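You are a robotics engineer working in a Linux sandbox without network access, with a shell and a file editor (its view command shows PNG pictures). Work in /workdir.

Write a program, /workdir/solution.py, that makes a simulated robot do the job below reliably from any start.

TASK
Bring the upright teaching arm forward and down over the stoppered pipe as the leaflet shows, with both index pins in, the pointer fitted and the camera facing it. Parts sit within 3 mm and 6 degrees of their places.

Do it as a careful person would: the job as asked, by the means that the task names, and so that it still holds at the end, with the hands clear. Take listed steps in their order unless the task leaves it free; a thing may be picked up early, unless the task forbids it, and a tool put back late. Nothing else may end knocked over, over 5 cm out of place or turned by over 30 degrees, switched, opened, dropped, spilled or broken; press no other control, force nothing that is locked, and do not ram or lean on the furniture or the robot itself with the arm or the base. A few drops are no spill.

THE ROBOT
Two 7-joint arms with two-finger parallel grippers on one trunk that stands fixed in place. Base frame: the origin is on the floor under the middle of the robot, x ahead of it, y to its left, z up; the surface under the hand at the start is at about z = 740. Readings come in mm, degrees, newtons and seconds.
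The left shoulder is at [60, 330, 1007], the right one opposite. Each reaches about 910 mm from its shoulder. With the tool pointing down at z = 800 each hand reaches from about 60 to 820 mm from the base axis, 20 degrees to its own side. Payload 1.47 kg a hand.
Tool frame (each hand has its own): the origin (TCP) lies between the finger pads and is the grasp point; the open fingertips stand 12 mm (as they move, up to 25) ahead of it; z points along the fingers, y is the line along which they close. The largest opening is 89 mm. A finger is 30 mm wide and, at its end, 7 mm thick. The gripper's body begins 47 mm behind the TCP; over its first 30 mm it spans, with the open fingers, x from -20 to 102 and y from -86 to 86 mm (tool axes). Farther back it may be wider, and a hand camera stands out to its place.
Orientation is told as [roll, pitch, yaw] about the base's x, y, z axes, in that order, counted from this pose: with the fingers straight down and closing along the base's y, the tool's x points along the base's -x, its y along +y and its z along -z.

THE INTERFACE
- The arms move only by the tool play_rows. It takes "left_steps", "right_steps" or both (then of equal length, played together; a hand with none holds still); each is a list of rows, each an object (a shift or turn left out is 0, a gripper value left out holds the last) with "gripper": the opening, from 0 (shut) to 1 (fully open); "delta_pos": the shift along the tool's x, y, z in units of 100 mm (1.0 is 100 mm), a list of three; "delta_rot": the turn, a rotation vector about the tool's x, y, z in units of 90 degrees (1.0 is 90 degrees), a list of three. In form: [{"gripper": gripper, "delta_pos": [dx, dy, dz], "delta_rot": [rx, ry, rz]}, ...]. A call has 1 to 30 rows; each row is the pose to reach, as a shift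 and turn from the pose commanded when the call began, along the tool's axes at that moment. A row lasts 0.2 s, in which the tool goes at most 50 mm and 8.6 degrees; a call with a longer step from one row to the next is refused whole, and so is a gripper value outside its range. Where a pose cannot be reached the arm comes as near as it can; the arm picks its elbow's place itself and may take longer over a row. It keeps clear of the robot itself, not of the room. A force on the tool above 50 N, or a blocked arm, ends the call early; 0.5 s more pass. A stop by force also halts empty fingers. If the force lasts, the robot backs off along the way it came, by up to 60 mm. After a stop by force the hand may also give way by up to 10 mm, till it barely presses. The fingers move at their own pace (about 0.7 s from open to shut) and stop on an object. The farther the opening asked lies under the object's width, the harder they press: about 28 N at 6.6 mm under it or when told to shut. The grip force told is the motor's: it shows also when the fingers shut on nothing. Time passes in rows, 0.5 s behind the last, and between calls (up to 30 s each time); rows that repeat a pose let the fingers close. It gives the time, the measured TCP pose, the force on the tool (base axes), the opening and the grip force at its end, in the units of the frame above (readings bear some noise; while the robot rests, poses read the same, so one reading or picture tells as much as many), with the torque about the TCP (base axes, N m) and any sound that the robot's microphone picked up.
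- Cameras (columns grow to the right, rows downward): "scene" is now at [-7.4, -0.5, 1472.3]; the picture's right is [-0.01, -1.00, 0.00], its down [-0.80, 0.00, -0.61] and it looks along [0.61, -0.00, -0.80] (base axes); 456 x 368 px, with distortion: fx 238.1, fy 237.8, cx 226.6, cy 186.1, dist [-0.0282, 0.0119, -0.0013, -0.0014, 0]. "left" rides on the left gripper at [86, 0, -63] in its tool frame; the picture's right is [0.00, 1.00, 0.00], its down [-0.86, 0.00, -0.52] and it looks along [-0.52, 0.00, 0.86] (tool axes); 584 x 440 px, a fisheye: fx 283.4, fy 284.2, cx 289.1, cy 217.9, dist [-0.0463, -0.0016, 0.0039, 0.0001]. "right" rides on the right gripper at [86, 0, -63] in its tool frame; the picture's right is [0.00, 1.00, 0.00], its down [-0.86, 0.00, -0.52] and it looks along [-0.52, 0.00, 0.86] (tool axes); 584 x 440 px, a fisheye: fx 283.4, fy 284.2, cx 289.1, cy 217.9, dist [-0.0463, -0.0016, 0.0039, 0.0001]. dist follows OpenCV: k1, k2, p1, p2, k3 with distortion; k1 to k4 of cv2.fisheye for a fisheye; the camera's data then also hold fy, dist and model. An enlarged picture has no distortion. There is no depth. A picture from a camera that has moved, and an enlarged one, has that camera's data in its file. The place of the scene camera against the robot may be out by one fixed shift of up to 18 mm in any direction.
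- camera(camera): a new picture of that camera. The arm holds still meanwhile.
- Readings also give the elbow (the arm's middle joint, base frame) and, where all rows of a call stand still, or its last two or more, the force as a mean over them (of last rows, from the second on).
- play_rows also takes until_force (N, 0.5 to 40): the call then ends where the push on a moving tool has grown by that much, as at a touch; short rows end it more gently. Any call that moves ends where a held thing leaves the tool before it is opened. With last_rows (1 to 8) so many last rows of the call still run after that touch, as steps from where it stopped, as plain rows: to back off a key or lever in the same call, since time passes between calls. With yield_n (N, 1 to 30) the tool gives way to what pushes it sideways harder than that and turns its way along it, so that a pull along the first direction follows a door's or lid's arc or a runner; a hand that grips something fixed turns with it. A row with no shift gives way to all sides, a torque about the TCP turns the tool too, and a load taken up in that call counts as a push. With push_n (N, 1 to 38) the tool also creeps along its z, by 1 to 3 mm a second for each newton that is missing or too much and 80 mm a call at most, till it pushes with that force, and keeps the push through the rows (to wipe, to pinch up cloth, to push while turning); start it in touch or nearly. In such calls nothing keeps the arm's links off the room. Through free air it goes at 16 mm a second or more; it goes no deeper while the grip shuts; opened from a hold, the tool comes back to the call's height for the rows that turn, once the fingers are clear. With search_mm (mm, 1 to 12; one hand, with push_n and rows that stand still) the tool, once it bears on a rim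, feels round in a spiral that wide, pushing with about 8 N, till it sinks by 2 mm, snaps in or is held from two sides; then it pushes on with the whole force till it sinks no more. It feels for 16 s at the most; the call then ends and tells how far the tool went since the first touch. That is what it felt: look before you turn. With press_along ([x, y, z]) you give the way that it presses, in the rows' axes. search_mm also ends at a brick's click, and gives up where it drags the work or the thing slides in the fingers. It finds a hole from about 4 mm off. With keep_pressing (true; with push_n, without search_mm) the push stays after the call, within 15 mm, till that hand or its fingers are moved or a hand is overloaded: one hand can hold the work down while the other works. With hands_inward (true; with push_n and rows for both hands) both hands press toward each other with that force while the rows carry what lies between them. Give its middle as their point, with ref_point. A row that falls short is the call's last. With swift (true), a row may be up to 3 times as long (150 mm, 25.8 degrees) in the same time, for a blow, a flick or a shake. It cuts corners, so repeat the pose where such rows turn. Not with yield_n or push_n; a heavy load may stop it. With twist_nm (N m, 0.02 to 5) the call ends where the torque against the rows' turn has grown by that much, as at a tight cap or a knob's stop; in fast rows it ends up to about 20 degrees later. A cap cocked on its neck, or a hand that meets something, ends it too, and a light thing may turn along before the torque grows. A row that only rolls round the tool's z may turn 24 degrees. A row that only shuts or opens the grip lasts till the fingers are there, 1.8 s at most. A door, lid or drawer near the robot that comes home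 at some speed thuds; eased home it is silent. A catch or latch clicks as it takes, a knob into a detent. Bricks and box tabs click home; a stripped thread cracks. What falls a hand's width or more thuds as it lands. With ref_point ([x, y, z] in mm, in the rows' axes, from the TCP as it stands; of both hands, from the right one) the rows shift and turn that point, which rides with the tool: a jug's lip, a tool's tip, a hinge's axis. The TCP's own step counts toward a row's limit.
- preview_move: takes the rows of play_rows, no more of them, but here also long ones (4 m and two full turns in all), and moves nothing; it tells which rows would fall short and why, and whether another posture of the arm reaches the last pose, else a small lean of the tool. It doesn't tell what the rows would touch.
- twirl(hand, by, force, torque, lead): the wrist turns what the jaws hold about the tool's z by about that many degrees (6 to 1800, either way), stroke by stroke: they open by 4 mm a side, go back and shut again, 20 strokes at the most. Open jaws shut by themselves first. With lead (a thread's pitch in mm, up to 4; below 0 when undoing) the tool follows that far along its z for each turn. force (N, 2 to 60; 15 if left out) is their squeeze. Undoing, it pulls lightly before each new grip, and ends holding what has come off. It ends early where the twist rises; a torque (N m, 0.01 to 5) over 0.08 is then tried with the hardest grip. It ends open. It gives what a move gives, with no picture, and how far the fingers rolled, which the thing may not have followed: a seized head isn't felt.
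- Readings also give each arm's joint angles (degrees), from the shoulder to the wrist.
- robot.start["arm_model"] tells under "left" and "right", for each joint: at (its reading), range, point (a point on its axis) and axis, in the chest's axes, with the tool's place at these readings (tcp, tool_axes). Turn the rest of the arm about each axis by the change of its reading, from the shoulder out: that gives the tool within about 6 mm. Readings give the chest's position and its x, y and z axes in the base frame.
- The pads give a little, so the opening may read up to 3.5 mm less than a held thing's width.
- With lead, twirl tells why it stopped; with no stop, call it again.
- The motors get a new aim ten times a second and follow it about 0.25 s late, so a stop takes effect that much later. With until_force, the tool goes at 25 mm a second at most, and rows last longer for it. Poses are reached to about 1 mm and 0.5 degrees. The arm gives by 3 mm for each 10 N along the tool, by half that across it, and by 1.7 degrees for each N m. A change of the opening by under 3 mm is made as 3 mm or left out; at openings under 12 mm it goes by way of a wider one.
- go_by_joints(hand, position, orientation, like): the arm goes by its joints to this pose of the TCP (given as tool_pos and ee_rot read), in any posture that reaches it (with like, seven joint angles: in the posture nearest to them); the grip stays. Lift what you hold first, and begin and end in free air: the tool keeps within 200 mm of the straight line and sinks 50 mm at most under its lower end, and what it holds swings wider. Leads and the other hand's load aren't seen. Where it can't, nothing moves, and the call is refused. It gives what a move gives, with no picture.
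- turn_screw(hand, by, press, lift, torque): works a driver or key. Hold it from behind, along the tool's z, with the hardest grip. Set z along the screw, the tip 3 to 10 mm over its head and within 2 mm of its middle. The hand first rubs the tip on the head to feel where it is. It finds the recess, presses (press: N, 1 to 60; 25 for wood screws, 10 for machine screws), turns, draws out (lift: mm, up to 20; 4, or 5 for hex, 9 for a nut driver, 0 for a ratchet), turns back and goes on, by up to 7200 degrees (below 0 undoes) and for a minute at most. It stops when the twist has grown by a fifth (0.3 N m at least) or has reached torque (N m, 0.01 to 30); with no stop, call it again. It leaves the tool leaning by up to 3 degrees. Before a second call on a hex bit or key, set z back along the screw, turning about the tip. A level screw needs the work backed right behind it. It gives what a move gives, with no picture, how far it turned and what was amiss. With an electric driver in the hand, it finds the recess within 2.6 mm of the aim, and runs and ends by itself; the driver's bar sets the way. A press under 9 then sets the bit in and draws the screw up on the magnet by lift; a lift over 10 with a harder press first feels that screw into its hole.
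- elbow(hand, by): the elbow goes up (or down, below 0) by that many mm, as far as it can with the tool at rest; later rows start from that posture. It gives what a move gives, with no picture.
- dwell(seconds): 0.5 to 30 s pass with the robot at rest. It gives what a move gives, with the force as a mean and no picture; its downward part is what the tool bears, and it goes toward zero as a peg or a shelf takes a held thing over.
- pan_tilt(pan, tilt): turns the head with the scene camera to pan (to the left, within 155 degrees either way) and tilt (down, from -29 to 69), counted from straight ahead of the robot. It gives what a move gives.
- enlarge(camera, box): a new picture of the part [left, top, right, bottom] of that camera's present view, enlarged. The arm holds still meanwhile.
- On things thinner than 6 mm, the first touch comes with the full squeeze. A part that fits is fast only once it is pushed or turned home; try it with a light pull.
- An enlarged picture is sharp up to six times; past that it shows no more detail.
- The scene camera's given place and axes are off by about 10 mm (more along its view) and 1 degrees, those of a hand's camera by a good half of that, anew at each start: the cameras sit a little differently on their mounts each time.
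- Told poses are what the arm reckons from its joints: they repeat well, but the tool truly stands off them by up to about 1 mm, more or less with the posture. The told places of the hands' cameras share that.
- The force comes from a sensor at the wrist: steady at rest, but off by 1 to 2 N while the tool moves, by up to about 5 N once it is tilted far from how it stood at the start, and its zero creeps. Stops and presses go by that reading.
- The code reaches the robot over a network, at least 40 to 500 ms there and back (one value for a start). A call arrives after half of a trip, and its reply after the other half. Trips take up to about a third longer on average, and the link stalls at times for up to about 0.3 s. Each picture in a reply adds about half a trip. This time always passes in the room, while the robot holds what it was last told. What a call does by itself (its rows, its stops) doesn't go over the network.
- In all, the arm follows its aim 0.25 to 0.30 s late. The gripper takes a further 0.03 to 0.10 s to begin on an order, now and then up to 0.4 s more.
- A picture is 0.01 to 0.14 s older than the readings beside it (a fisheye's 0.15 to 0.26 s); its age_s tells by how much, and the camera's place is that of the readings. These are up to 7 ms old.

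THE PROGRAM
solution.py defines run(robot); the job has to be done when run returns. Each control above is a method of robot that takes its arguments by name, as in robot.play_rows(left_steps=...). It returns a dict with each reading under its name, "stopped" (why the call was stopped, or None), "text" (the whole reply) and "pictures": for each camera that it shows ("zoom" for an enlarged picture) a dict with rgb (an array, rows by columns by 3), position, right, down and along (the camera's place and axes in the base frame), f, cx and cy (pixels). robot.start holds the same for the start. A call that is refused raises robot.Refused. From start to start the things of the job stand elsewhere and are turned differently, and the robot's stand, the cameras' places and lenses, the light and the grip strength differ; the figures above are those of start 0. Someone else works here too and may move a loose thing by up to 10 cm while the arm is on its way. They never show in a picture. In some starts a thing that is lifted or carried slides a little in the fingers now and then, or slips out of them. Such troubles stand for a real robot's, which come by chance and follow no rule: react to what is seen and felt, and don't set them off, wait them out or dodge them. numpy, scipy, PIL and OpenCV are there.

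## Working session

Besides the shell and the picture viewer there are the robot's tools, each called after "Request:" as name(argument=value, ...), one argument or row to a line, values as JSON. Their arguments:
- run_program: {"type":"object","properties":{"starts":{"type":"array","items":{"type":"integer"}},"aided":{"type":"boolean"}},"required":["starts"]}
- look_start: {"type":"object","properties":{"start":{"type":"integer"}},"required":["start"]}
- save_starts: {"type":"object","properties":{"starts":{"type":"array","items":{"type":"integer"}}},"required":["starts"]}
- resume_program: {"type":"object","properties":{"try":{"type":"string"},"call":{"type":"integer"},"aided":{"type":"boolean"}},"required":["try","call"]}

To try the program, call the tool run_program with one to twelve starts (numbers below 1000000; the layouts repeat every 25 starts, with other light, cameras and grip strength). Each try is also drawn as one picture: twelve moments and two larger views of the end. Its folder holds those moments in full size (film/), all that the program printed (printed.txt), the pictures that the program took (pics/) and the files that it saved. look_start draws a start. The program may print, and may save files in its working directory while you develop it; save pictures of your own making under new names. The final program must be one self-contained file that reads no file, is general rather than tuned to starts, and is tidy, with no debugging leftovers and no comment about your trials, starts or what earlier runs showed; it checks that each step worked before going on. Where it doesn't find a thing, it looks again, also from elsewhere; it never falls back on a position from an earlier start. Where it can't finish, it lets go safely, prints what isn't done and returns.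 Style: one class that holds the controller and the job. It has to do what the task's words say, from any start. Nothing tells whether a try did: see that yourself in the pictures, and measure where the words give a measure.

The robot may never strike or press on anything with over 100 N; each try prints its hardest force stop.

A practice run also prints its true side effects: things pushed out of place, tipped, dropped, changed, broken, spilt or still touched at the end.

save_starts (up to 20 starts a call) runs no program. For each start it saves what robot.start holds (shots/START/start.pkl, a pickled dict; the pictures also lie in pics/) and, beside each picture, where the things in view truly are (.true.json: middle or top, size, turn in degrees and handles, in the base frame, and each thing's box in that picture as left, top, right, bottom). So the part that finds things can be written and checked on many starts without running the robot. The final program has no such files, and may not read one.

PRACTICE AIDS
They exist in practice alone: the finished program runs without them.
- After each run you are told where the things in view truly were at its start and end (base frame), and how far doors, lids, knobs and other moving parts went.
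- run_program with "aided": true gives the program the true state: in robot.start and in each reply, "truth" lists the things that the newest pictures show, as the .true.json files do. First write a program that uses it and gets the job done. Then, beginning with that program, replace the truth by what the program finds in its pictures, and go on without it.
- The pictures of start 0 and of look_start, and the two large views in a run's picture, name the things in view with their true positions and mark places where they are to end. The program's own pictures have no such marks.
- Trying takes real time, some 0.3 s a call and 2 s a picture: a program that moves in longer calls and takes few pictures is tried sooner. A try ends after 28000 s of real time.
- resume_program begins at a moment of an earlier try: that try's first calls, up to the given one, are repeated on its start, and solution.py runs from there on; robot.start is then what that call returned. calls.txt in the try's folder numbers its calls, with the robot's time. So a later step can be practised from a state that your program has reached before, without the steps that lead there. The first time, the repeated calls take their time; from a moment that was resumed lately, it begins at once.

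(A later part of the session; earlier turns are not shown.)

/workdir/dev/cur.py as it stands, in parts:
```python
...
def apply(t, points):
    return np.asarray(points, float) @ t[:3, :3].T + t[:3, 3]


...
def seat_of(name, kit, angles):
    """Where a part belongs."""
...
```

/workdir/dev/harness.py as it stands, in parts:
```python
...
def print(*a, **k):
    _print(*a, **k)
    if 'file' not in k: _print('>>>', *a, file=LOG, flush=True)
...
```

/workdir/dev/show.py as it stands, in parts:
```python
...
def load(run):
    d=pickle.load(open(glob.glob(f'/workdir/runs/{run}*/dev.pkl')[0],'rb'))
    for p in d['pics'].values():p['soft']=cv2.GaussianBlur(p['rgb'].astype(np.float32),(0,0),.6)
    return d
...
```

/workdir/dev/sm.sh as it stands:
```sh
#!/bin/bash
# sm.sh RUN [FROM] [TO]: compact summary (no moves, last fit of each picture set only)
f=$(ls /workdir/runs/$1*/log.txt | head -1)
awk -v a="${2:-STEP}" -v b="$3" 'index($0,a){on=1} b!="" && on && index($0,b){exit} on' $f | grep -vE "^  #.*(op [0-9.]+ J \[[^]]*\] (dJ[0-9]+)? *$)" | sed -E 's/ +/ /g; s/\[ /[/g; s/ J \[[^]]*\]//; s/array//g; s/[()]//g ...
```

Request:
run_program(
  starts=[226,227,228,229,230,231,232,233],
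  aided=true,
)

```text
start 226: the program ran to its end; ended at 497 s after 321 calls; force stops 0; side effects: none; picture: runs/043_start226/film.png
truly, at the start (base frame, mm): index pin middle [474.0, 78.0, 748.0], turned -52.0 degrees; index pin middle [462.0, -7.0, 748.0], turned -89.0 degrees; practice pipe middle [462.0, 190.0, 758.0], turned 160.0 degrees; pipe stopper middle [663.0, 286.0, 748.0], turned 131.0 degrees; mast camera middle [604.0, -164.0, 752.0], turned 142.0 degrees; teach pointer middle [439.0, -132.0, 797.0], turned -125.0 degrees; teaching wrist middle [627.0, 160.0, 1039.0], turned to -0.0 degrees (shut -10.0, open 95.0); teaching forearm middle [657.0, 160.0, 973.0], turned to -0.0 degrees (shut -10.0, open 95.0); teaching upper arm middle [628.0, 160.0, 896.0], turned to -0.0 degrees (shut -10.0, open 55.0); tool holder middle [466.0, -151.0, 754.0], turned -125.0 degrees
truly, at the end (base frame, mm): index pin middle [634.0, 61.0, 895.0], turned -90.0 degrees; index pin middle [601.0, 140.0, 845.0], turned -90.0 degrees; practice pipe middle [623.0, -4.0, 770.0], turned 174.0 degrees; pipe stopper middle [623.0, -4.0, 788.0], turned 130.0 degrees; mast camera middle [668.0, -54.0, 787.0], turned -89.0 degrees; teach pointer middle [623.0, -5.0, 853.0], turned -124.0 degrees; yellow hose plug middle [468.0, -509.0, 747.0], turned 90.0 degrees
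truly, parts that move: teaching wrist turns from -10 (shut) to 95 (open) degrees: -0 at the start, -0 to 70.1 on the way, 70 at the end; teaching forearm turns from -10 (shut) to 95 (open) degrees: -0 at the start, -0 to 70 on the way, 70 at the end; teaching upper arm turns from -10 (shut) to 55 (open) degrees: -0 at the start, -0 to 40.2 on the way, 40.2 at the end
The teaching arm is set up.
real 348s, robot 496s, 321 calls

start 227: the program ran to its end; ended at 493 s after 333 calls; force stops 0; side effects: none; picture: runs/043_start227/film.png
truly, at the start (base frame, mm): index pin middle [469.0, -14.0, 748.0], turned -63.0 degrees; index pin middle [485.0, -78.0, 748.0], turned -65.0 degrees; practice pipe middle [654.0, 252.0, 758.0], turned -10.0 degrees; pipe stopper middle [619.0, 191.0, 748.0], turned -141.0 degrees; mast camera middle [466.0, -147.0, 752.0], turned -15.0 degrees; teach pointer middle [607.0, -318.0, 797.0], turned -70.0 degrees; teaching wrist middle [627.0, 60.0, 1039.0], turned to -0.0 degrees (shut -10.0, open 95.0); teaching forearm middle [657.0, 60.0, 973.0], turned to -0.0 degrees (shut -10.0, open 95.0); teaching upper arm middle [628.0, 60.0, 896.0], turned to -0.0 degrees (shut -10.0, open 55.0)
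truly, at the end (base frame, mm): index pin middle [600.0, 41.0, 845.0], turned -90.0 degrees; index pin middle [634.0, -39.0, 895.0], turned -90.0 degrees; practice pipe middle [623.0, -104.0, 770.0], turned -8.0 degrees; pipe stopper middle [622.0, -105.0, 788.0], turned 144.0 degrees; mast camera middle [668.0, -154.0, 787.0], turned -90.0 degrees; teach pointer middle [623.0, -105.0, 853.0], turned -70.0 degrees
truly, parts that move: teaching wrist turns from -10 (shut) to 95 (open) degrees: -0 at the start, -0 to 70.4 on the way, 70.4 at the end; teaching forearm turns from -10 (shut) to 95 (open) degrees: -0 at the start, -0 to 70.1 on the way, 70.1 at the end; teaching upper arm turns from -10 (shut) to 55 (open) degrees: -0 at the start, -0 to 40.1 on the way, 40.1 at the end
The teaching arm is set up.
real 355s, robot 493s, 333 calls

start 228: the program ran to its end; ended at 562 s after 384 calls; force stops 0; side effects: none; picture: runs/043_start228/film.png
truly, at the start (base frame, mm): index pin middle [459.0, 42.0, 748.0], turned -119.0 degrees; index pin middle [475.0, -83.0, 748.0], turned -70.0 degrees; practice pipe middle [370.0, 104.0, 758.0], turned 161.0 degrees; pipe stopper middle [594.0, 295.0, 748.0], turned 26.0 degrees; mast camera middle [409.0, -151.0, 775.0], turned -79.0 degrees; teach pointer middle [514.0, -317.0, 797.0], turned -65.0 degrees; teaching wrist middle [627.0, 60.0, 1039.0], turned to -0.0 degrees (shut -10.0, open 95.0); teaching forearm middle [657.0, 60.0, 973.0], turned to -0.0 degrees (shut -10.0, open 95.0); teaching upper arm middle [628.0, 60.0, 896.0], turned to -0.0 degrees (shut -10.0, open 55.0); tool holder middle [545.0, -303.0, 754.0], turned -65.0 degrees
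truly, at the end (base frame, mm): index pin middle [600.0, 41.0, 845.0], turned -90.0 degrees; index pin middle [634.0, -40.0, 895.0], turned -90.0 degrees; practice pipe middle [623.0, -105.0, 770.0], turned 162.0 degrees; pipe stopper middle [624.0, -104.0, 788.0], turned -13.0 degrees; mast camera middle [668.0, -154.0, 787.0], turned -90.0 degrees; teach pointer middle [623.0, -105.0, 852.0], turned -66.0 degrees
truly, parts that move: teaching wrist turns from -10 (shut) to 95 (open) degrees: -0 at the start, -0 to 70.8 on the way, 70.7 at the end; teaching forearm turns from -10 (shut) to 95 (open) degrees: -0 at the start, -0 to 71.4 on the way, 70.1 at the end; teaching upper arm turns from -10 (shut) to 55 (open) degrees: -0 at the start, -0 to 41 on the way, 40.3 at the end
The teaching arm is set up.
real 382s, robot 562s, 384 calls

start 229: the program ran to its end; ended at 670 s after 419 calls; force stops 0; side effects: none; picture: runs/043_start229/film.png
truly, at the start (base frame, mm): index pin middle [470.0, 94.0, 748.0], turned -104.0 degrees; index pin middle [498.0, 149.0, 748.0], turned -75.0 degrees; practice pipe middle [743.0, 239.0, 758.0], turned 9.0 degrees; pipe stopper middle [521.0, 260.0, 748.0], turned -2.0 degrees; mast camera middle [678.0, -209.0, 752.0], turned -3.0 degrees; teach pointer middle [530.0, -140.0, 797.0], turned -115.0 degrees; teaching wrist middle [627.0, 160.0, 1039.0], turned to -0.0 degrees (shut -10.0, open 95.0); tool holder middle [560.0, -154.0, 754.0], turned -115.0 degrees; teaching forearm middle [657.0, 160.0, 973.0], turned to -0.0 degrees (shut -10.0, open 95.0); teaching upper arm middle [628.0, 160.0, 896.0], turned to -0.0 degrees (shut -10.0, open 55.0)
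truly, at the end (base frame, mm): index pin middle [634.0, 60.0, 895.0], turned -90.0 degrees; index pin middle [601.0, 140.0, 845.0], turned -90.0 degrees; practice pipe middle [622.0, -5.0, 770.0], turned 24.0 degrees; pipe stopper middle [622.0, -5.0, 788.0], turned -3.0 degrees; mast camera middle [668.0, -54.0, 787.0], turned -90.0 degrees; teach pointer middle [623.0, -6.0, 853.0], turned -116.0 degrees; yellow hose plug middle [468.0, -509.0, 747.0], turned 90.0 degrees
truly, parts that move: teaching wrist turns from -10 (shut) to 95 (open) degrees: -0 at the start, -0.1 to 68.9 on the way, 68.7 at the end; teaching forearm turns from -10 (shut) to 95 (open) degrees: -0 at the start, -0 to 70.9 on the way, 69.7 at the end; teaching upper arm turns from -10 (shut) to 55 (open) degrees: -0 at the start, -0.1 to 40.5 on the way, 40.5 at the end
Trying again: the camera slipped out of the fingers.
Trying again: the camera slipped out of the fingers.
The teaching arm is set up.
real 427s, robot 670s, 419 calls

start 230: the program ran to its end; ended at 500 s after 307 calls; force stops 0; side effects: none; picture: runs/043_start230/film.png
truly, at the start (base frame, mm): index pin middle [445.0, 13.0, 748.0], turned -92.0 degrees; index pin middle [455.0, -54.0, 748.0], turned -91.0 degrees; practice pipe middle [535.0, 158.0, 758.0], turned 53.0 degrees; pipe stopper middle [508.0, 74.0, 748.0], turned 24.0 degrees; mast camera middle [485.0, -162.0, 775.0], turned -76.0 degrees; teach pointer middle [663.0, -220.0, 797.0], turned -83.0 degrees; teaching wrist middle [627.0, 60.0, 1039.0], turned to -0.0 degrees (shut -10.0, open 95.0); teaching forearm middle [657.0, 60.0, 973.0], turned to -0.0 degrees (shut -10.0, open 95.0); teaching upper arm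 middle [628.0, 60.0, 896.0], turned to -0.0 degrees (shut -10.0, open 55.0); tool holder middle [697.0, -217.0, 754.0], turned -83.0 degrees
truly, at the end (base frame, mm): index pin middle [601.0, 40.0, 845.0], turned -90.0 degrees; index pin middle [634.0, -40.0, 895.0], turned -90.0 degrees; practice pipe middle [623.0, -105.0, 770.0], turned 54.0 degrees; pipe stopper middle [623.0, -105.0, 788.0], turned -21.0 degrees; mast camera middle [668.0, -154.0, 787.0], turned -90.0 degrees; teach pointer middle [623.0, -105.0, 852.0], turned -42.0 degrees
truly, parts that move: teaching wrist turns from -10 (shut) to 95 (open) degrees: -0 at the start, -0.3 to 70 on the way, 69.9 at the end; teaching forearm turns from -10 (shut) to 95 (open) degrees: -0 at the start, -0 to 70 on the way, 70 at the end; teaching upper arm turns from -10 (shut) to 55 (open) degrees: -0 at the start, -0 to 40.4 on the way, 40.4 at the end
Trying again: the pointer slipped out of the fingers.
The teaching arm is set up.
real 347s, robot 500s, 307 calls

start 231: the program ran to its end; ended at 469 s after 326 calls; force stops 0; side effects: none; picture: runs/043_start231/film.png
truly, at the start (base frame, mm): index pin middle [476.0, 112.0, 748.0], turned -110.0 degrees; index pin middle [493.0, 2.0, 748.0], turned -92.0 degrees; practice pipe middle [403.0, 47.0, 758.0], turned 17.0 degrees; pipe stopper middle [589.0, 366.0, 748.0], turned 177.0 degrees; mast camera middle [466.0, -83.0, 752.0], turned 21.0 degrees; teach pointer middle [498.0, -205.0, 797.0], turned -67.0 degrees; teaching wrist middle [627.0, 160.0, 1039.0], turned to -0.0 degrees (shut -10.0, open 95.0); teaching forearm middle [657.0, 160.0, 973.0], turned to -0.0 degrees (shut -10.0, open 95.0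); teaching upper arm middle [628.0, 160.0, 896.0], turned to -0.0 degrees (shut -10.0, open 55.0); tool holder middle [530.0, -192.0, 754.0], turned -67.0 degrees; green hose plug middle [510.0, -485.0, 747.0], turned 90.0 degrees
truly, at the end (base frame, mm): index pin middle [601.0, 141.0, 845.0], turned -93.0 degrees; index pin middle [634.0, 58.0, 891.0], turned -89.0 degrees; practice pipe middle [623.0, -4.0, 770.0], turned 18.0 degrees; pipe stopper middle [624.0, -4.0, 788.0], turned 176.0 degrees; mast camera middle [466.0, -83.0, 752.0], turned 21.0 degrees; teach pointer middle [496.0, -205.0, 797.0], turned -68.0 degrees; yellow hose plug middle [468.0, -509.0, 747.0], turned 90.0 degrees
truly, parts that move: teaching wrist turns from -10 (shut) to 95 (open) degrees: -0 at the start, -0 to 70.3 on the way, 70.2 at the end; teaching forearm turns from -10 (shut) to 95 (open) degrees: -0 at the start, -0 to 72.6 on the way, 72.6 at the end; teaching upper arm turns from -10 (shut) to 55 (open) degrees: -0 at the start, -0 to 42.5 on the way, 42.5 at the end
Trying again: the pointer did not go in.
Trying again: the pointer did not go in.
Trying again: the pointer did not go in.
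Trying again: the pointer did not go in.
Trying again: the pointer did not go in.
Giving up: the pointer did not go in. Not done: pointer, joint angles, camera, last look at the joint angles.
real 340s, robot 469s, 326 calls

start 232: the program ran to its end; ended at 640 s after 432 calls; force stops 0; side effects: none; picture: runs/043_start232/film.png
truly, at the start (base frame, mm): index pin middle [528.0, 136.0, 748.0], turned -59.0 degrees; index pin middle [483.0, -80.0, 748.0], turned -83.0 degrees; practice pipe middle [440.0, 122.0, 758.0], turned 102.0 degrees; pipe stopper middle [475.0, -27.0, 748.0], turned 42.0 degrees; mast camera middle [465.0, -204.0, 752.0], turned -68.0 degrees; teach pointer middle [543.0, -249.0, 797.0], turned -94.0 degrees; teaching wrist middle [627.0, 60.0, 1039.0], turned to -0.0 degrees (shut -10.0, open 95.0); teaching forearm middle [657.0, 60.0, 973.0], turned to -0.0 degrees (shut -10.0, open 95.0); teaching upper arm middle [628.0, 60.0, 896.0], turned to -0.0 degrees (shut -10.0, open 55.0); tool holder middle [577.0, -252.0, 754.0], turned -94.0 degrees
truly, at the end (base frame, mm): index pin middle [601.0, 41.0, 845.0], turned -90.0 degrees; index pin middle [634.0, -39.0, 895.0], turned -90.0 degrees; practice pipe middle [623.0, -105.0, 770.0], turned 71.0 degrees; pipe stopper middle [623.0, -105.0, 788.0], turned -21.0 degrees; mast camera middle [668.0, -154.0, 787.0], turned -90.0 degrees; teach pointer middle [623.0, -105.0, 852.0], turned -98.0 degrees
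truly, parts that move: teaching wrist turns from -10 (shut) to 95 (open) degrees: -0 at the start, -0 to 70.6 on the way, 70.6 at the end; teaching forearm turns from -10 (shut) to 95 (open) degrees: -0 at the start, -0 to 70.3 on the way, 70 at the end; teaching upper arm turns from -10 (shut) to 55 (open) degrees: -0 at the start, -0 to 40.7 on the way, 40.4 at the end
The fingers missed the stopper.
The teaching arm is set up.
real 414s, robot 640s, 432 calls

start 233: the program ran to its end; ended at 592 s after 407 calls; force stops 0; side effects: none; picture: runs/043_start233/film.png
truly, at the start (base frame, mm): index pin middle [502.0, 132.0, 748.0], turned -73.0 degrees; index pin middle [501.0, -4.0, 748.0], turned -86.0 degrees; practice pipe middle [433.0, 217.0, 758.0], turned -171.0 degrees; pipe stopper middle [544.0, 260.0, 748.0], turned -153.0 degrees; mast camera middle [508.0, -184.0, 752.0], turned -98.0 degrees; teach pointer middle [605.0, -119.0, 797.0], turned -90.0 degrees; teaching wrist middle [627.0, 160.0, 1039.0], turned to -0.0 degrees (shut -10.0, open 95.0); teaching forearm middle [657.0, 160.0, 973.0], turned to -0.0 degrees (shut -10.0, open 95.0); teaching upper arm middle [628.0, 160.0, 896.0], turned to -0.0 degrees (shut -10.0, open 55.0); tool holder middle [639.0, -119.0, 754.0], turned -90.0 degrees
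truly, at the end (base frame, mm): index pin middle [601.0, 140.0, 845.0], turned -90.0 degrees; index pin middle [634.0, 61.0, 895.0], turned -90.0 degrees; practice pipe middle [623.0, -5.0, 770.0], turned -158.0 degrees; pipe stopper middle [623.0, -5.0, 788.0], turned -154.0 degrees; mast camera middle [668.0, -54.0, 787.0], turned -90.0 degrees; teach pointer middle [623.0, -5.0, 854.0], turned -90.0 degrees; yellow hose plug middle [468.0, -509.0, 747.0], turned 90.0 degrees
truly, parts that move: teaching wrist turns from -10 (shut) to 95 (open) degrees: -0 at the start, -0 to 69.8 on the way, 69.6 at the end; teaching forearm turns from -10 (shut) to 95 (open) degrees: -0 at the start, -0.1 to 70.8 on the way, 69.3 at the end; teaching upper arm turns from -10 (shut) to 55 (open) degrees: -0 at the start, -0.1 to 40.2 on the way, 40.2 at the end
The fingers missed the pipe.
Trying again: the elbow pin does not stay in its seat.
The teaching arm is set up.
real 408s, robot 592s, 407 calls
```

```bash
cd /workdir && dev/sm.sh 043_start231 "STEP true_up" "" 210 | grep -vE "pick" | head -60
```

```text
STEP true_up call 164
 fit19 measure [167 168 169 170] kit [-0.8 0.6 -0.2] [40.1 68.9 70.2] share [79.1 92 85.4 74.1] TRUE [40.1 68.8 70.3]
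STEP install shoulder pin call 170
 fit28 examine [177] ['pin' [1.8 0.1 0  0  0  -4.5]] share [52.3 0 0 0 0 ]
 examine pin share 0.75 pics [177] [476.5 112.4 748 ] tilt 90 [-0.9 0.3] TRUE [[476 112 748] -110 90 [493 2 748] -92 90]
 fit30 sight [185] ['pin' [0  -0.4 0.1 0.3 0  -0.1]] kit [0.3 0.1 0.4] [40.1 68.9 70.2] share [84 88.5 0 0 0 ]
 fit32 sight [187] ['pin' [0  0.1 0.1 1.8 -0.5 0 ]] kit [0 0.2 -0.1] [40.1 68.9 70.2] share [75 87.5 0 0 0 ]
 fit33 inspect [195] ['pin' [-0.3 0.1 1.1 0.8 -0.7 0.2]] kit [0 0.3 0 ] [40.1 68.9 70.2] share [83 85.6 28.6 0 0 ]
 inspect shoulder pin [-0.3 -0.5 1.9] [-0.7 -0.8] TRUE [[600 140 844] -90 92 [493 2 748] -92 90] [40.1 68.8 70.3]
 fit34 inspect [198] ['pin' [-0.1 0.1 -0.6 0.3 -0.1 -0.2]] kit [0.4 0 0.4] [40 68.9 70.2] share [83 88.6 16.7 0 0 ]
 inspect shoulder pin [-0.7 -0.7 1.7] [-0.8 -1.1] TRUE [[600 140 844] -90 92 [493 2 748] -92 90] [40.1 68.8 70.3]
 fit35 inspect [204] ['pin' [-0.1 0.1 0.5 0.8 -1  0.1]] kit [0.4 0.1 0.3] [40 68.9 70.2] share [87.2 87.9 40 0 0 ]
 inspect shoulder pin [-0.7 -0.5 0.8] [-1  -0.8] TRUE [[601 140 845] -90 92 [493 2 748] -92 90] [40.2 68.9 70.3]
STEP install elbow pin call 204
 fit44 examine [207] ['pin' [0  0.5 0  0  0  -1.6]] share [52.3 0 0 0 0 ]
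 examine pin share 0.77 pics [207] [492.8 2.6 748 ] tilt 90 [-1 0] TRUE [[601 140 845] -90 92 [493 2 748] -92 90]
 fit46 sight [215] ['pin' [-0.1 -0.1 0  0.5 -0.3 0.2]] kit [0.6 0 -0.1] [40.1 68.9 70.2] share [86.3 85.8 81.9 28.6 78.6]
 fit48 sight [217] ['pin' [0  0  0.1 0.4 -0.3 0.1]] kit [0.4 0 0.3] [40.2 68.9 70.1] share [83.3 77.6 85.4 25 75.6]
 fit49 inspect [224] ['pin' [0  -0.1 1.7 2.8 1.1 0.5]] kit [0.3 0.1 0.2] [40.1 69 70.1] share [83.7 70.8 76.9 50 69.7]
 inspect elbow pin [0.9 -1.9 15 ] [1.1 -2.8] TRUE [[601 140 845] -90 92 [621 61 894] -89 95] [40.2 68.9 70.3]
 fit50 inspect [227] ['pin' [-0.1 0.1 -1.2 0.8 0.8 -0.1]] kit [0.3 0 0.2] [40.2 69.1 70.1] share [87.2 78.3 73 37.5 0 ]
 inspect elbow pin [1.2 -2.4 14.1] [1.8 -3.7] TRUE [[601 140 845] -90 92 [621 61 894] -89 95] [40.2 68.9 70.3]
 fit51 inspect [233] ['pin' [-0.1 0  0.8 2.1 0.8 -4.1]] kit [0.1 1 0.7] [40.3 69.1 70.1] share [87.2 73.2 60.5 45.5 0 ]
 inspect elbow pin [1.2 -0.9 0.8] [0.7 -2.1] TRUE [[601 140 845] -90 92 [634 60 895] -90 93] [40.3 69 70.3]
STEP true_up call 233
 fit52 measure [241 242 243 244] kit [-0.6 0.3 -0.1] [40.3 69.1 70.1] share [79.1 92.5 85.6 70.4] TRUE [40.3 69 70.3]
STEP install pointer call 244
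 fit54 examine [247] ['pointer' [-1  -0.3 0  -0.7 -0.2 0 ]] share [78.7 0 0 0 0 ]
 examine pointer share 0.79 pics [247] [497.4 -204.4 796.2] tilt 1 [0 0] TRUE [[498 -205 797] -67 1]
 fit56 sight [257] ['pointer' [0  0  0.1 0.4 0  0 ]] kit [-0.2 0.3 -0.4] [40.3 69 70.3] share [83.9 91.5 68.6 84.7 87.7]
 fit58 sight [259] ['pointer' [-0.1 0  0.1 0  -0.1 0 ]] kit [-0.3 -0.1 -0.7] [40.3 69 70.3] share [85.9 93.5 68.4 89.3 84.4]
 #262 t388 pl r 21 {uf3} [620.4 -6.1 983.7] [0 1 0] F [0.1 -0.1 -0.2] op 18 TOUCH9
 fit60 sight [263] ['pointer' [-0.1 0  0.1 0  0  0 ]] kit [-0.8 0.2 -0.5] [42.4 72.5 70.1] share [87.9 93.1 67.6 94 81.8]
 threaded False gap 74.2 TRUE [[621 -6 926] -68 2] [42.4 72.5 70.3]
>>> Trying again: the pointer did not go in.
 fit62 sight [267] ['pointer' [0  0  0  -0.1 0  0 ]] kit [-0.4 0.5 -0.5] [42.4 72.5 70.2] share [88.6 92.1 67.6 87.3 83.3]
 fit64 sight [269] ['pointer' [0 0 0 0 0 0]] kit [-0.5 0.1 -0.6] [42.4 72.5 70.2] share [88.2 92.7 71.2 84 84.1]
 #272 t400 pl r 21 {uf3} [620.7 -16.5 982.7] [6 1 0] F [0.3 -0.3 0.6] op 18 TOUCH7
 fit66 sight [273] ['pointer' [0 0 0 0 0 0]] kit [-0.4 0.3 -0.7] [42.4 72.6 70.1] share [85.6 93 62.9 90.4 78.3]
 threaded False gap 73.6 TRUE [[621 -11 925] -67 6] [42.5 72.6 70.2]
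>>> Trying again: the pointer did not go in.
 fit68 sight [277] ['pointer' [0  0  0  -0.2 0  0 ]] kit [-0.4 0.1 -0.6] [42.3 72.6 70.2] share [86.4 91.6 71.6 87.5 83.9]
 fit70 sight [279] ['pointer' [0  0  0.1 0  0  0 ]] kit [-0.6 0.3 -0.7] [42.4 72.5 70.3] share [88.2 92 61.7 84 87.3]
 #282 t412 pl r 21 {uf3} [619.8 -17.1 982.7] [6 0 0] F [0.6 -0.1 0.8] op 18 TOUCH7
 fit72 sight [283] ['pointer' [0 0 0 0 0 0]] kit [-0.5 0.5 -0.5] [42.4 72.6 70.1] share [85.3 92.5 65.7 86.7 74.6]
 threaded False gap 73.5 TRUE [[620 -12 925] -67 6] [42.5 72.5 70.2]
>>> Trying again: the pointer did not go in.
 fit74 sight [287] ['pointer' [0  0  0  -0.1 0  0 ]] kit [-0.5 0.2 -0.7] [42.4 72.6 70.2] share [86.2 90.5 68.9 90.3 88.3]
 fit76 sight [289] ['pointer' [0 0 0 0 0 0]] kit [-0.5 0.1 -0.4] [42.4 72.5 70.3] share [88.2 93.6 69.5 88.3 85.7]
 #292 t424 pl r 21 {uf3} [619.6 -17.1 982.8] [6 0 0] F [0.6 -0.3 0.9] op 18 TOUCH7
 fit78 sight [293] ['pointer' [0 0 0 0 0 0]] kit [-0.9 0.2 -0.6] [42.4 72.6 70.1] share [85.3 92.3 60 89.2 75.7]
 threaded False gap 73.6 TRUE [[621 -12 925] -67 6] [42.5 72.5 70.2]
>>> Trying again: the pointer did not go in.
 fit80 sight [297] ['pointer' [0  0  0  -0.1 0  0 ]] kit [-0.7 0.4 -0.5] [42.4 72.6 70.2] share [85.4 92.8 69 87.7 88.3]
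 fit82 sight [299] ['pointer' [0  0  0.1 0  0  0 ]] kit [-0.9 0.1 -0.5] [42.4 72.5 70.3] share [88.2 91.5 63.9 82.7 87.1]
 #302 t436 pl r 21 {uf3} [619.8 -17.2 982.5] [6 0 0] F [0.4 -0.4 0.5] op 18 TOUCH7
 fit84 sight [303] ['pointer' [0  0  0  0  0.1 0 ]] kit [-0.4 0.2 -0.7] [42.5 72.6 70.1] share [84.6 92.6 65.7 85.9 78.6]
 threaded False gap 73.2 TRUE [[621 -12 925] -68 6] [42.5 72.6 70.2]
>>> Trying again: the pointer did not go in.
 fit86 sight [307] ['pointer' [0  0  0  -0.1 0  0 ]] kit [-0.4 0.2 -0.3] [42.4 72.6 70.2] share [87.6 91 64.9 89 85 ]
```

```bash
cd /workdir && dev/sm.sh 043_start233 "STEP install elbow" "STEP install pointer" 210 | grep -vE "pick" | head -60
```

```text
STEP install elbow pin call 223
 fit53 examine [226] ['pin' [2  1.8 0  0  -0.1 3.8]] share [52.2 0 0 0 0 ]
 examine pin share 0.72 pics [226] [502.8 -2.7 748.6] tilt 90 [-1 -0.1] TRUE [[601 140 845] -90 92 [501 -4 748] -86 90]
 fit55 sight [234] ['pin' [-0.3 0.4 -0.1 -0.4 -0.2 0.7]] kit [0.5 0.9 0.4] [39.3 70.5 69.7] share [78.4 78.1 75.5 22.2 75 ]
 fit57 sight [236] ['pin' [0  0.1 0.1 0.2 0  0.3]] kit [0.3 1.1 0.2] [39.2 70.5 69.9] share [76.4 80 83.3 33.3 62 ]
 fit58 inspect [243] ['pin' [-0.1 -0.2 2.1 3  -0.6 2.7]] kit [0.8 1.2 0.3] [39.3 70.7 69.9] share [80.6 77.2 52.9 45.5 60 ]
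 inspect elbow pin [0.7 -1.9 17.4] [-0.5 -3 ] TRUE [[601 140 845] -90 92 [619 62 895] -90 95] [39.4 70.6 69.8]
 fit59 inspect [246] ['pin' [-0.1 0  -0.4 0.3 0.5 0.9]] kit [0.2 0.7 0.4] [39.3 70.7 69.9] share [78.1 89.6 84.4 0 0 ]
 inspect elbow pin [1.7 -2.2 17.2] [0  -3.3] TRUE [[601 140 845] -90 92 [619 62 895] -90 95] [39.4 70.6 69.8]
 #249 t369 pl l 17 {uf5} [576.8 51.1 906.2] [39 0 0] F [-0.7 -0.9 0.5] op 0 TOUCH8
 fit64 inspect [252] ['pin' [0  -0.1 1.3 3.4 1.6 3.4]] kit [0.1 0.6 0.4] [39.2 70.7 69.9] share [83.9 28.6 70.6 0 0 ]
 inspect elbow pin [1.9 -2.4 16.3] [1.7 -3.4] TRUE [[601 140 845] -90 92 [619 61 895] -89 95] [39.5 70.6 69.8]
 fit65 inspect [255] ['pin' [-0.1 0  -0.4 -0.2 -0.4 -1 ]] kit [0.3 0.5 0.4] [39.3 70.7 69.9] share [83.3 85.5 76.9 0 0 ]
 inspect elbow pin [1.9 -2.4 16.3] [1.2 -3.2] TRUE [[601 140 845] -90 92 [619 61 895] -89 95] [39.5 70.6 69.8]
 #258 t381 pl l 17 {uf5} [577 50.5 906.4] [39 0 0] F [-0.3 -0.4 0.3] op 0 TOUCH7
 fit70 inspect [261] ['pin' [0.1 -0.1 0.7 2.3 2.1 0.8]] kit [0.3 0.6 0.5] [39.2 70.7 69.9] share [83.3 44.4 70.6 0 0 ]
 inspect elbow pin [2.2 -1.9 15.9] [2.1 -2.3] TRUE [[601 140 845] -90 92 [619 61 895] -89 94] [39.5 70.6 69.8]
 fit71 inspect [264] ['pin' [-0.1 0  -0.2 0  -0.7 -0.6]] kit [0.3 0.7 0.4] [39.4 70.7 69.9] share [83.9 84.2 82.9 0 0 ]
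 inspect elbow pin [2.1 -1.8 16 ] [1.4 -2.3] TRUE [[601 140 845] -90 92 [619 61 895] -89 94] [39.5 70.6 69.8]
 fit74 inspect [270] ['pin' [0  0.1 -2.1 -1.6 0.2 0 ]] kit [0.3 0.7 0.4] [39.5 71 69.9] share [75 89.6 84.3 58.3 0 ]
 inspect elbow pin [0.6 0.8 3.2] [0.2 1.6] TRUE [[601 140 845] -90 92 [634 61 896] -90 91] [39.7 70.7 69.8]
 fit80 inspect [273] ['pin' [0  0  0.3 0.3 -0.6 1.5]] kit [0.3 0.6 0.3] [39.5 71.2 69.9] share [19.1 89.6 72.5 54.5 0 ]
 inspect elbow pin [0.4 -0.3 1.2] [-0.5 -0.6] TRUE [[601 140 845] -90 92 [634 61 896] -90 91] [39.7 70.7 69.8]
 fit86 inspect [279] ['pin' [-0.1 -0.2 4  3.5 -1.3 0.4]] kit [0.3 0.7 0.4] [39.5 71.2 69.9] share [24.6 89.6 60.9 54.5 0 ]
 inspect elbow pin [0.7 0.7 3.1] [0.1 1.6] TRUE [[601 140 845] -90 92 [634 61 896] -90 91] [39.7 70.8 69.8]
 fit92 inspect [282] ['pin' [-0.1 -0.2 3.8 3.4 -1.3 2 ]] kit [0.4 0.5 0.4] [39.5 71.3 69.9] share [24.1 89.4 61.4 54.5 0 ]
 inspect elbow pin [0.4 -0.5 1 ] [-0.5 -0.6] TRUE [[601 140 845] -90 92 [634 61 896] -90 91] [39.7 70.8 69.8]
>>> Trying again: the elbow pin does not stay in its seat.
 fit95 inspect [288] ['pin' [-0.1 0.1 -2.3 -1.3 0.4 -2.4]] kit [0.3 0.6 0.3] [39.5 71.3 69.9] share [71.9 89.8 78.8 61.5 0 ]
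 inspect elbow pin [0.7 0.6 3 ] [0.4 1.3] TRUE [[601 140 845] -90 92 [634 61 896] -90 91] [39.8 70.8 69.8]
 fit101 inspect [291] ['pin' [0  0  0.3 0.2 -0.8 1.3]] kit [0.4 0.5 0.3] [39.5 71.4 69.9] share [18.4 89.6 70.7 58.3 0 ]
 inspect elbow pin [0.7 0.6 3 ] [0.2 1.5] TRUE [[601 140 845] -90 92 [634 61 896] -90 91] [39.8 70.8 69.8]
 fit107 inspect [297] ['pin' [0  0  -0.4 -0.1 -0.1 0.8]] kit [0.3 0.7 0.3] [39.5 71.4 69.9] share [18.8 89.6 73.2 58.3 0 ]
 inspect elbow pin [0.5 -0.3 1.1] [-0.2 -0.7] TRUE [[601 140 845] -90 92 [634 61 896] -90 91] [39.8 70.8 69.8]
STEP true_up call 297
 fit108 measure [305 306 307 308] kit [-0.6 -1 -0.2] [39.8 70.9 69.8] share [83.9 89 82.5 72.6] TRUE [39.8 70.8 69.8]
 fit109 measure [320 321 322 323] kit [-0.3 -0.9 -0.3] [39.9 69 69.7] share [83 90.3 79 71.1] TRUE [39.9 69 69.8]
```

```bash
cd /workdir && grep -E "^(rough )?kit " runs/043_start231/log.txt; awk '/STEP install pointer/{on=1} on' runs/043_start231/log.txt | grep -E "^  #2(5[5-9]|6|7[0-4])" | sed -E 's/ +/ /g; s/ J \[[^]]*\]//' | cut -c1-330; for r in runs/04[1-3]_*; do echo $r $(grep -E "^kit " $r/log.txt | sed -E 's/ +/ /g' | cut -c1-45) $(awk '/STEP install pointer/{on=1} on' $r/log.txt | grep -m1 "until_force': 3" | sed -E 's/ +/ /g' | cut -d' ' -f9-17) $(grep -m1 threaded $r/log.txt | sed -E 's/ +/ /g' | cut -c1-70); done
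```

```text
rough kit [615.2 160.  740.    0.    0.   -0.9] leaflet [ 120. -270.    0.    0.    0.   -3.]
kit [622.71 159.88 739.74   0.     0.    -0.1 ] mounts [ 4.92 -1.82 -2.93  0.05  0.13  0.02] [ 4.09 -0.25  6.12 -0.46 -0.63 -0.21]
 #255 t379 go r 0 [ 622.2 -5. 1017.2] [-0. 0. 0.] F [ 0.1 -0.1 -0.1] op 18.0 dJ4 
 #258 t382 pl r 3 [ 620.3 -5.9 1009. ] [1. 0. 0.] F [ 0.4 -0.2 -0.2] op 18.0 
 #260 t384 pl r 2 [ 620.3 -5.8 1005.9] [1. 0. 0.] F [ 0.2 -0.4 0.1] op 18.0 
 #261 t385 pl r 5 [ 620.2 -6. 1000.1] [1. 0. 0.] F [ 0.1 -0.2 -0.2] op 18.0 
 #262 t388 pl r 21 {'until_force': 3} [620.4 -6.1 983.7] [0. 1. 0.] F [ 0.1 -0.1 -0.2] op 18.0 stopped in row 9 (right hand): the force on the tool changed by as much as was asked; the commanded pose now lies on the row's line, as far along as t 
 #264 t391 pl r 9 [ 620.5 -6.2 1020.3] [1. 0. 0.] F [ 0.4 -0.4 -0.1] op 18.0 
 #265 t392 go r 0 [ 620.8 -19.4 1013.9] [6. 1. 0.] F [ 0.2 -0.2 -0.1] op 18.0 dJ3 
 #268 t395 pl r 3 [ 620.1 -18.2 1002.7] [6. 1. 0.] F [ 0.3 -0.2 0.2] op 18.0 
 #270 t396 pl r 2 [ 620.3 -18.2 1000.1] [6. 1. 0.] F [ 0.2 -0.2 0.1] op 18.0 
 #271 t398 pl r 5 [620. -17.4 994.4] [6. 1. 0.] F [0.3 0. 0. ] op 18.0 
 #272 t400 pl r 21 {'until_force': 3} [620.7 -16.5 982.7] [6. 1. 0.] F [ 0.3 -0.3 0.6] op 18.0 stopped in row 7 (right hand): the force on the tool changed by as much as was asked; the commanded pose now lies on the row's line, as far along as t 
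 #274 t403 pl r 8 [ 620.3 -19.1 1013.6] [6. 1. 0.] F [ 0.3 -0.1 0. ] op 18.0 
runs/041_start200 kit [622.79 109.73 740.49 0. 0. 0.03] mounts [623.2 -55.8 947.7] [ 1. 1. -0.] F [ threaded True gap 3.3 TRUE [([623.0, -55.0, 857.0], -83.0, 1)] [40.3,
runs/041_start201 kit [623.13 159.68 740.16 0. 0. 0.04] mounts [622.6 -5.2 947.2] [-0. 0. 0.] F [ 0.4 threaded True gap 3.0 TRUE [([623.0, -6.0, 857.0], -125.0, 0)] [40.3,
runs/041_start202 kit [622.98 59.83 740.43 0. 0. 0.03] mounts [ [ 622.6 -105. 948.5] [-0. 0. -0.] F [-0.4 threaded True gap 3.6 TRUE [([623.0, -106.0, 857.0], -70.0, 1)] [40.3
runs/041_start203 kit [622.49 59.61 741.04 0. 0. 0.1 ] mounts [ [ 622.3 -105.4 952.9] [ 0. -1. 15.] F threaded True gap 4.2 TRUE [([623.0, -105.0, 858.0], -64.0, 0)] [40.0
runs/041_start204 kit [623.14 159.6 740.02 0. 0. -0.06] mounts [623.8 -5. 947.7] [-0. 1. -0.] F [ 0.1 threaded True gap 4.1 TRUE [([623.0, -5.0, 857.0], -115.0, 1)] [40.3,
runs/041_start205 kit [623.38 59.66 740.13 0. 0. 0.05] mounts [ [ 624.1 -104.4 947.3] [-0. 0. -0.] F [-0.2 threaded True gap 3.8 TRUE [([623.0, -105.0, 857.0], -83.0, 1)] [40.0
runs/042_start206 kit [622.91 159.61 740.5 0. 0. 0.11] mounts [ [623.7 -6.5 947.8] [1. 0. 0.] F [0.2 0.2 threaded True gap 3.7 TRUE [([623.0, -6.0, 856.0], -67.0, 1)] [40.5,
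runs/042_start208 kit [623.28 159.89 740.81 0. 0. -0.02] mounts [622.5 -5.9 949.1] [ 0. 0. -0.] F [-0.3 threaded True gap 3.1 TRUE [([623.0, -6.0, 858.0], -90.0, 1)] [40.3,
runs/042_start209 kit [623.2 59.94 739.59 0. 0. 0.01] mounts [ [ 623.1 -104.5 947.1] [ 0. 0. 15.] F threaded True gap 4.1 TRUE [([623.0, -105.0, 857.0], -68.0, 1)] [40.2
runs/042_start210 kit [623.21 109.91 739.54 0. 0. 0.02] mounts [622.3 -55.2 948. ] [-0. 0. 0.] F [ threaded True gap 3.7 TRUE [([623.0, -55.0, 858.0], -64.0, 1)] [40.1,
runs/042_start211 kit [623.75 159.3 739.9 0. 0. -0.11] mounts [ [623.6 -5.7 946.7] [-0. 0. -0.] F [ 0.3 threaded True gap 3.3 TRUE [([623.0, -6.0, 857.0], -128.0, 1)] [40.6,
runs/042_start225 kit [622.59 109.56 740.23 0. 0. 0.02] mounts [625.2 -54.3 965.1] [ 0. -0. 0.] F [-0.5 threaded True gap 37.7 TRUE [([624.0, -55.0, 892.0], -78.0, 1)] [40.0
runs/043_start226 kit [623.36 159.21 740.29 0. 0. -0.03] mounts [624.3 -5. 947.7] [-1. -0. -0.] F [-0.3 0.7 threaded True gap 4.1 TRUE [([623.0, -5.0, 858.0], -125.0, 1)] [40.0,
runs/043_start227 kit [622.56 60.25 739.2 0. 0. -0.08] mounts [ [ 623.5 -104.1 947.2] [0. 0. 0.] F [ threaded True gap 3.9 TRUE [([623.0, -104.0, 858.0], -70.0, 1)] [39.9
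runs/043_start228 kit [622.48 60.23 739.59 0. 0. 0.03] mounts [ [ 622.7 -105.3 946.8] [ 1. 0. 15.] F threaded True gap 3.7 TRUE [([623.0, -105.0, 857.0], -65.0, 1)] [40.2
runs/043_start229 kit [623.12 159.48 739.62 0. 0. -0.02] mounts [624.2 -2.8 946.5] [-2. 0. 0.] F [ 0. threaded True gap 4.0 TRUE [([623.0, -6.0, 857.0], -115.0, 2)] [40.2,
runs/043_start230 kit [622.72 59.99 740.34 0. 0. 0.06] mounts [ [ 623.2 -104. 948.2] [-1. 1. 15.] F [ threaded True gap 4.5 TRUE [([623.0, -105.0, 858.0], -42.0, 1)] [40.2
runs/043_start231 kit [622.71 159.88 739.74 0. 0. -0.1 ] mounts [620.4 -6.1 983.7] [0. 1. 0.] F [ 0.1 threaded False gap 74.2 TRUE [([621.0, -6.0, 926.0], -68.0, 2)] [42.4
runs/043_start232 kit [623.49 59.02 739.78 0. 0. -0.15] mounts [ 622.6 -106.7 947.1] [ 0. 0. -0.] F threaded True gap 3.4 TRUE [([623.0, -105.0, 857.0], -94.0, 0)] [40.2
runs/043_start233 kit [623.59 160.02 740.28 0. 0. 0.01] mounts [624.2 -3.9 948.6] [-2. 0. 0.] F [ 0.2 threaded True gap 3.2 TRUE [([623.0, -6.0, 858.0], -90.0, 2)] [40.1,
```

```bash
cd /workdir && cat > dev/ptr_err.py <<'X'
import sys, pickle, glob
sys.path.insert(0,'/workdir/dev')
from cur import *
np.set_printoptions(precision=1, suppress=True, linewidth=200)
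def show(run, verbose=False):
    d = pickle.load(open(glob.glob('/workdir/runs/%s*/dev.pkl' % run)[0], 'rb'))
    last = None
    for i, f in enumerate(d['fits']):
        if f['who'] == 'sight' and f['things'][0][0] == 'pointer' and any(f['kit_spread']):
            p = d['pics'][f['pics'][0]]; kit, ang, places, sh = f['out']
            seat = seat_of('pointer', kit, ang); off = inv(seat) @ places[0]; held = inv(p['tool']) @ places[0]
            t = [t for t in p['truth'] if 'pointer' in t['name']]
            if verbose or last is None or True:
                print(run, i, p['n'], 'tool', p['tool'][:3,3], 'mid', apply(places[0], (0,0,52.5)), 'tip', places[0][:3,3], 'true', t and (t[0]['centre'], t[0].get('tilt')), 'mouth', apply(seat,(0,0,83)), 'axis', seat[:2,2]*57.3, 'ptr', places[0][:2,2]*57.3, 'held', held[:2,3])
            last = i
            if not verbose and i > first(d) + 2: break
def first(d): return next(i for i, f in enumerate(d['fits']) if f['who'] == 'sight' and f['things'][0][0] == 'pointer' and any(f['kit_spread']))
if __name__ == '__main__':
    for r in sys.argv[1:]: show(r)
X
python3 dev/ptr_err.py 043_start231 042_start225 043_start226; python3 - <<'X'
import pickle
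d=pickle.load(open('/workdir/runs/043_start231/dev.pkl','rb'))
print([t for t in d['pics'][257]['truth'] if 'pointer' in t['name'] or 'wrist' in t['name']])
X
python3 dev/show.py s.8 c3 043_start231 p257 p259 p263
```

```text
043_start231 55 257 tool [ 622.2   -4.9 1017.3] mid [621.8  -5.2 956.9] tip [619.6  -6.2 904.5] true ([622.0, -6.0, 959.0], 2) mouth [622.2  -5.2 884.3] axis [0.  0.5] ptr [2.5 1.1] held [ 1.7 -1.3]
043_start231 56 257 tool [ 622.2   -4.9 1017.3] mid [623.5  -5.2 956.8] tip [623.3  -6.2 904.4] true ([622.0, -6.0, 959.0], 2) mouth [622.2  -5.2 884.3] axis [0.  0.5] ptr [0.2 1.1] held [-2.1 -1.3]
043_start231 57 259 tool [ 620.3   -5.9 1009. ] mid [620.8  -5.6 947.5] tip [618.2  -6.  895.1] true ([621.0, -6.0, 951.0], 2) mouth [622.2  -5.6 884.1] axis [0.1 0.4] ptr [2.8 0.4] held [ 1.1 -1.1]
043_start231 58 259 tool [ 620.3   -5.9 1009. ] mid [621.7  -5.6 948.4] tip [621.6  -6.1 896. ] true ([621.0, -6.0, 951.0], 2) mouth [622.2  -5.6 884.1] axis [0.1 0.4] ptr [0.1 0.5] held [-2.3 -1.2]
042_start225 54 250 tool [ 623.   -55.1 1018.2] mid [620.5 -55.5 958.1] tip [619.8 -55.8 905.6] true ([622.0, -55.0, 946.0], 1) mouth [622.7 -55.2 884.9] axis [0.  0.2] ptr [0.8 0.4] held [ 3.6 -0.7]
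042_start225 55 250 tool [ 623.   -55.1 1018.2] mid [622.8 -55.6 947.6] tip [626.3 -56.1 895.2] true ([622.0, -55.0, 946.0], 1) mouth [622.7 -55.2 884.9] axis [0.  0.2] ptr [-3.9  0.5] held [-2.9 -1. ]
042_start225 56 250 tool [ 623.   -55.1 1018.2] mid [620.4 -55.7 947.3] tip [620.5 -56.2 894.8] true ([622.0, -55.0, 946.0], 1) mouth [622.7 -55.2 884.9] axis [0.  0.2] ptr [-0.2  0.6] held [ 2.9 -1.1]
042_start225 57 252 tool [ 625.6  -54.8 1018.1] mid [623.3 -54.7 945.9] tip [622.5 -54.8 893.4] true ([625.0, -54.0, 945.0], 1) mouth [622.6 -55.1 885.1] axis [0.1 0.5] ptr [0.9 0.1] held [ 3.3 -1. ]
043_start226 53 247 tool [ 623.5   -4.1 1017.9] mid [622.3  -5.1 958.8] tip [620.6  -5.8 906.3] true ([622.0, -4.0, 959.0], 2) mouth [623.6  -5.8 885.2] axis [-0.1  0.5] ptr [1.9 0.9] held [2.9 0.8]
043_start226 54 247 tool [ 623.5   -4.1 1017.9] mid [622.9  -5.  959.4] tip [622.8  -5.8 906.9] true ([622.0, -4.0, 959.0], 2) mouth [623.6  -5.8 885.2] axis [-0.1  0.5] ptr [0.2 0.9] held [0.7 0.8]
043_start226 55 249 tool [ 623.6   -4.6 1007.8] mid [623.1  -5.  948.3] tip [621.7  -5.3 895.8] true ([622.0, -4.0, 949.0], 1) mouth [623.9  -5.8 885.2] axis [-0.1  0.3] ptr [1.5 0.3] held [2.7 0.8]
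043_start226 56 249 tool [ 623.6   -4.6 1007.8] mid [623.5  -5.  949.2] tip [623.8  -5.3 896.7] true ([622.0, -4.0, 949.0], 1) mouth [623.9  -5.8 885.2] axis [-0.1  0.3] ptr [-0.3  0.3] held [0.6 0.8]
[{'name': 'teach pointer', 'centre': [622.0, -6.0, 959.0], 'size': [18.0, 18.0, 105.0], 'yaw': -68.0, 'tilt': 2, 'foot_top_z': [906.0, 1012.0]}, {'name': 'teaching wrist', 'centre': [627.0, -6.0, 866.0], 'handles': [[623.0, -6.0, 853.0]], 'moves': 'turns', 'axis': [1.0, 0.0, 0.0], 'pivot': [623.0, -6.0, 873.0], 'now': 70.3, 'shut_open': [-10.0, 95.0]}]
```

View /workdir/m.png

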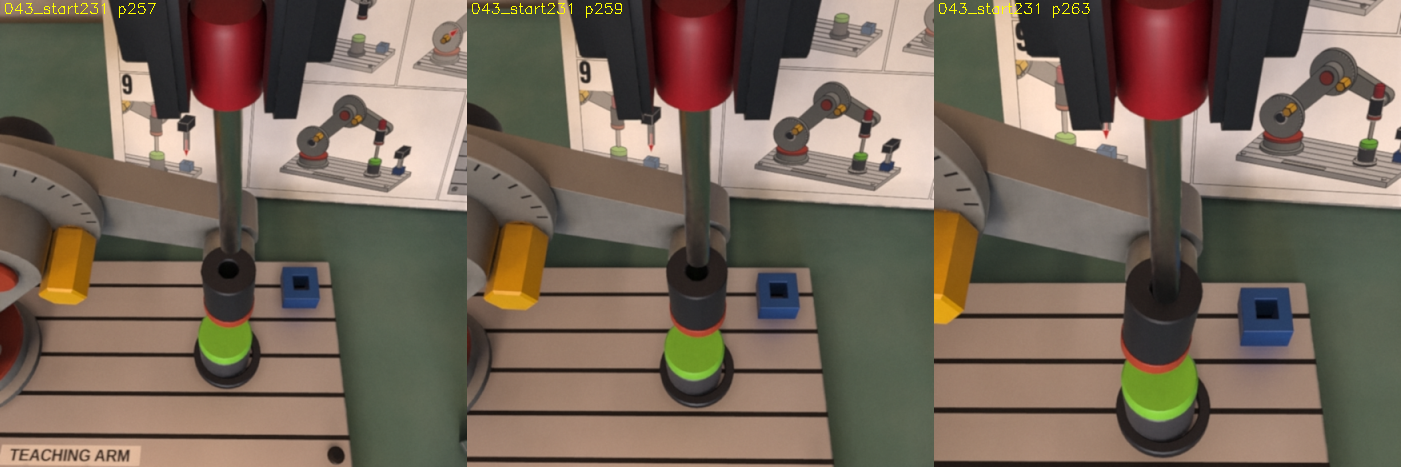

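```bash
cd /workdir && export OMP_NUM_THREADS=1 && cat dev/state.py | head -40; cat > dev/ptr_data.py <<'X'
import sys, pickle, glob
sys.path.insert(0,'/workdir/dev')
from cur import *
out=[]
for f in sorted(glob.glob('/workdir/runs/0[34]*/dev.pkl')):
    run=f.split('/')[-2]
    if run<'033': continue
    try: d=pickle.load(open(f,'rb'))
    except Exception as e: continue
    seen=set()
    for i,x in enumerate(d['fits']):
        if x['who']=='sight' and x['things'][0][0]=='pointer' and any(x['kit_spread']) and x['pics'] and x['pics'][0] not in seen:
            n=x['pics'][0]; seen.add(n); p=d['pics'][n]
            t=[t for t in (p['truth'] or []) if 'pointer' in t['name']]
            if not t or t[0]['centre'][2]<940 or len(seen)>4: continue
            out.append(dict(run=run,n=n,pic=p,truth=t[0],fit=x,eye=d['eye']))
print(len(out)); pickle.dump(out,open('/workdir/dev/ptr.pkl','wb'))
X
python3 dev/ptr_data.py
```

```text
exec(open('/workdir/dev/sim.py').read().split("def go2")[0])
def restore(run,key,hand,J,opening):
    d=pickle.load(open(glob.glob(f'/workdir/runs/{run}*/dev.pkl')[0],'rb'));j=Sim.__new__(Sim);j.__dict__.update(d['states'][key]);j.robot=R();j.troubles=(RuntimeError,R.Refused)
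    j.notes=[];j.phantoms=[];j.lost=None;j.cpu=0;j.t0=0;j.bad=[];j.hand=hand;j.state[hand+'_joint angles']=np.array(J,float);j.state[hand+'_opening']=opening
    t=j.chain(hand,np.array([J],float))[0][0];j.state[hand+'_tool_pos']=t[:3,3];j.state[hand+'_ee_rot']=Rotation.from_matrix(t[:3,:3]@DOWN).as_euler('xyz',degrees=True);j.aim[hand]=t;j.cmd=dict(j.aim);return j
63
```

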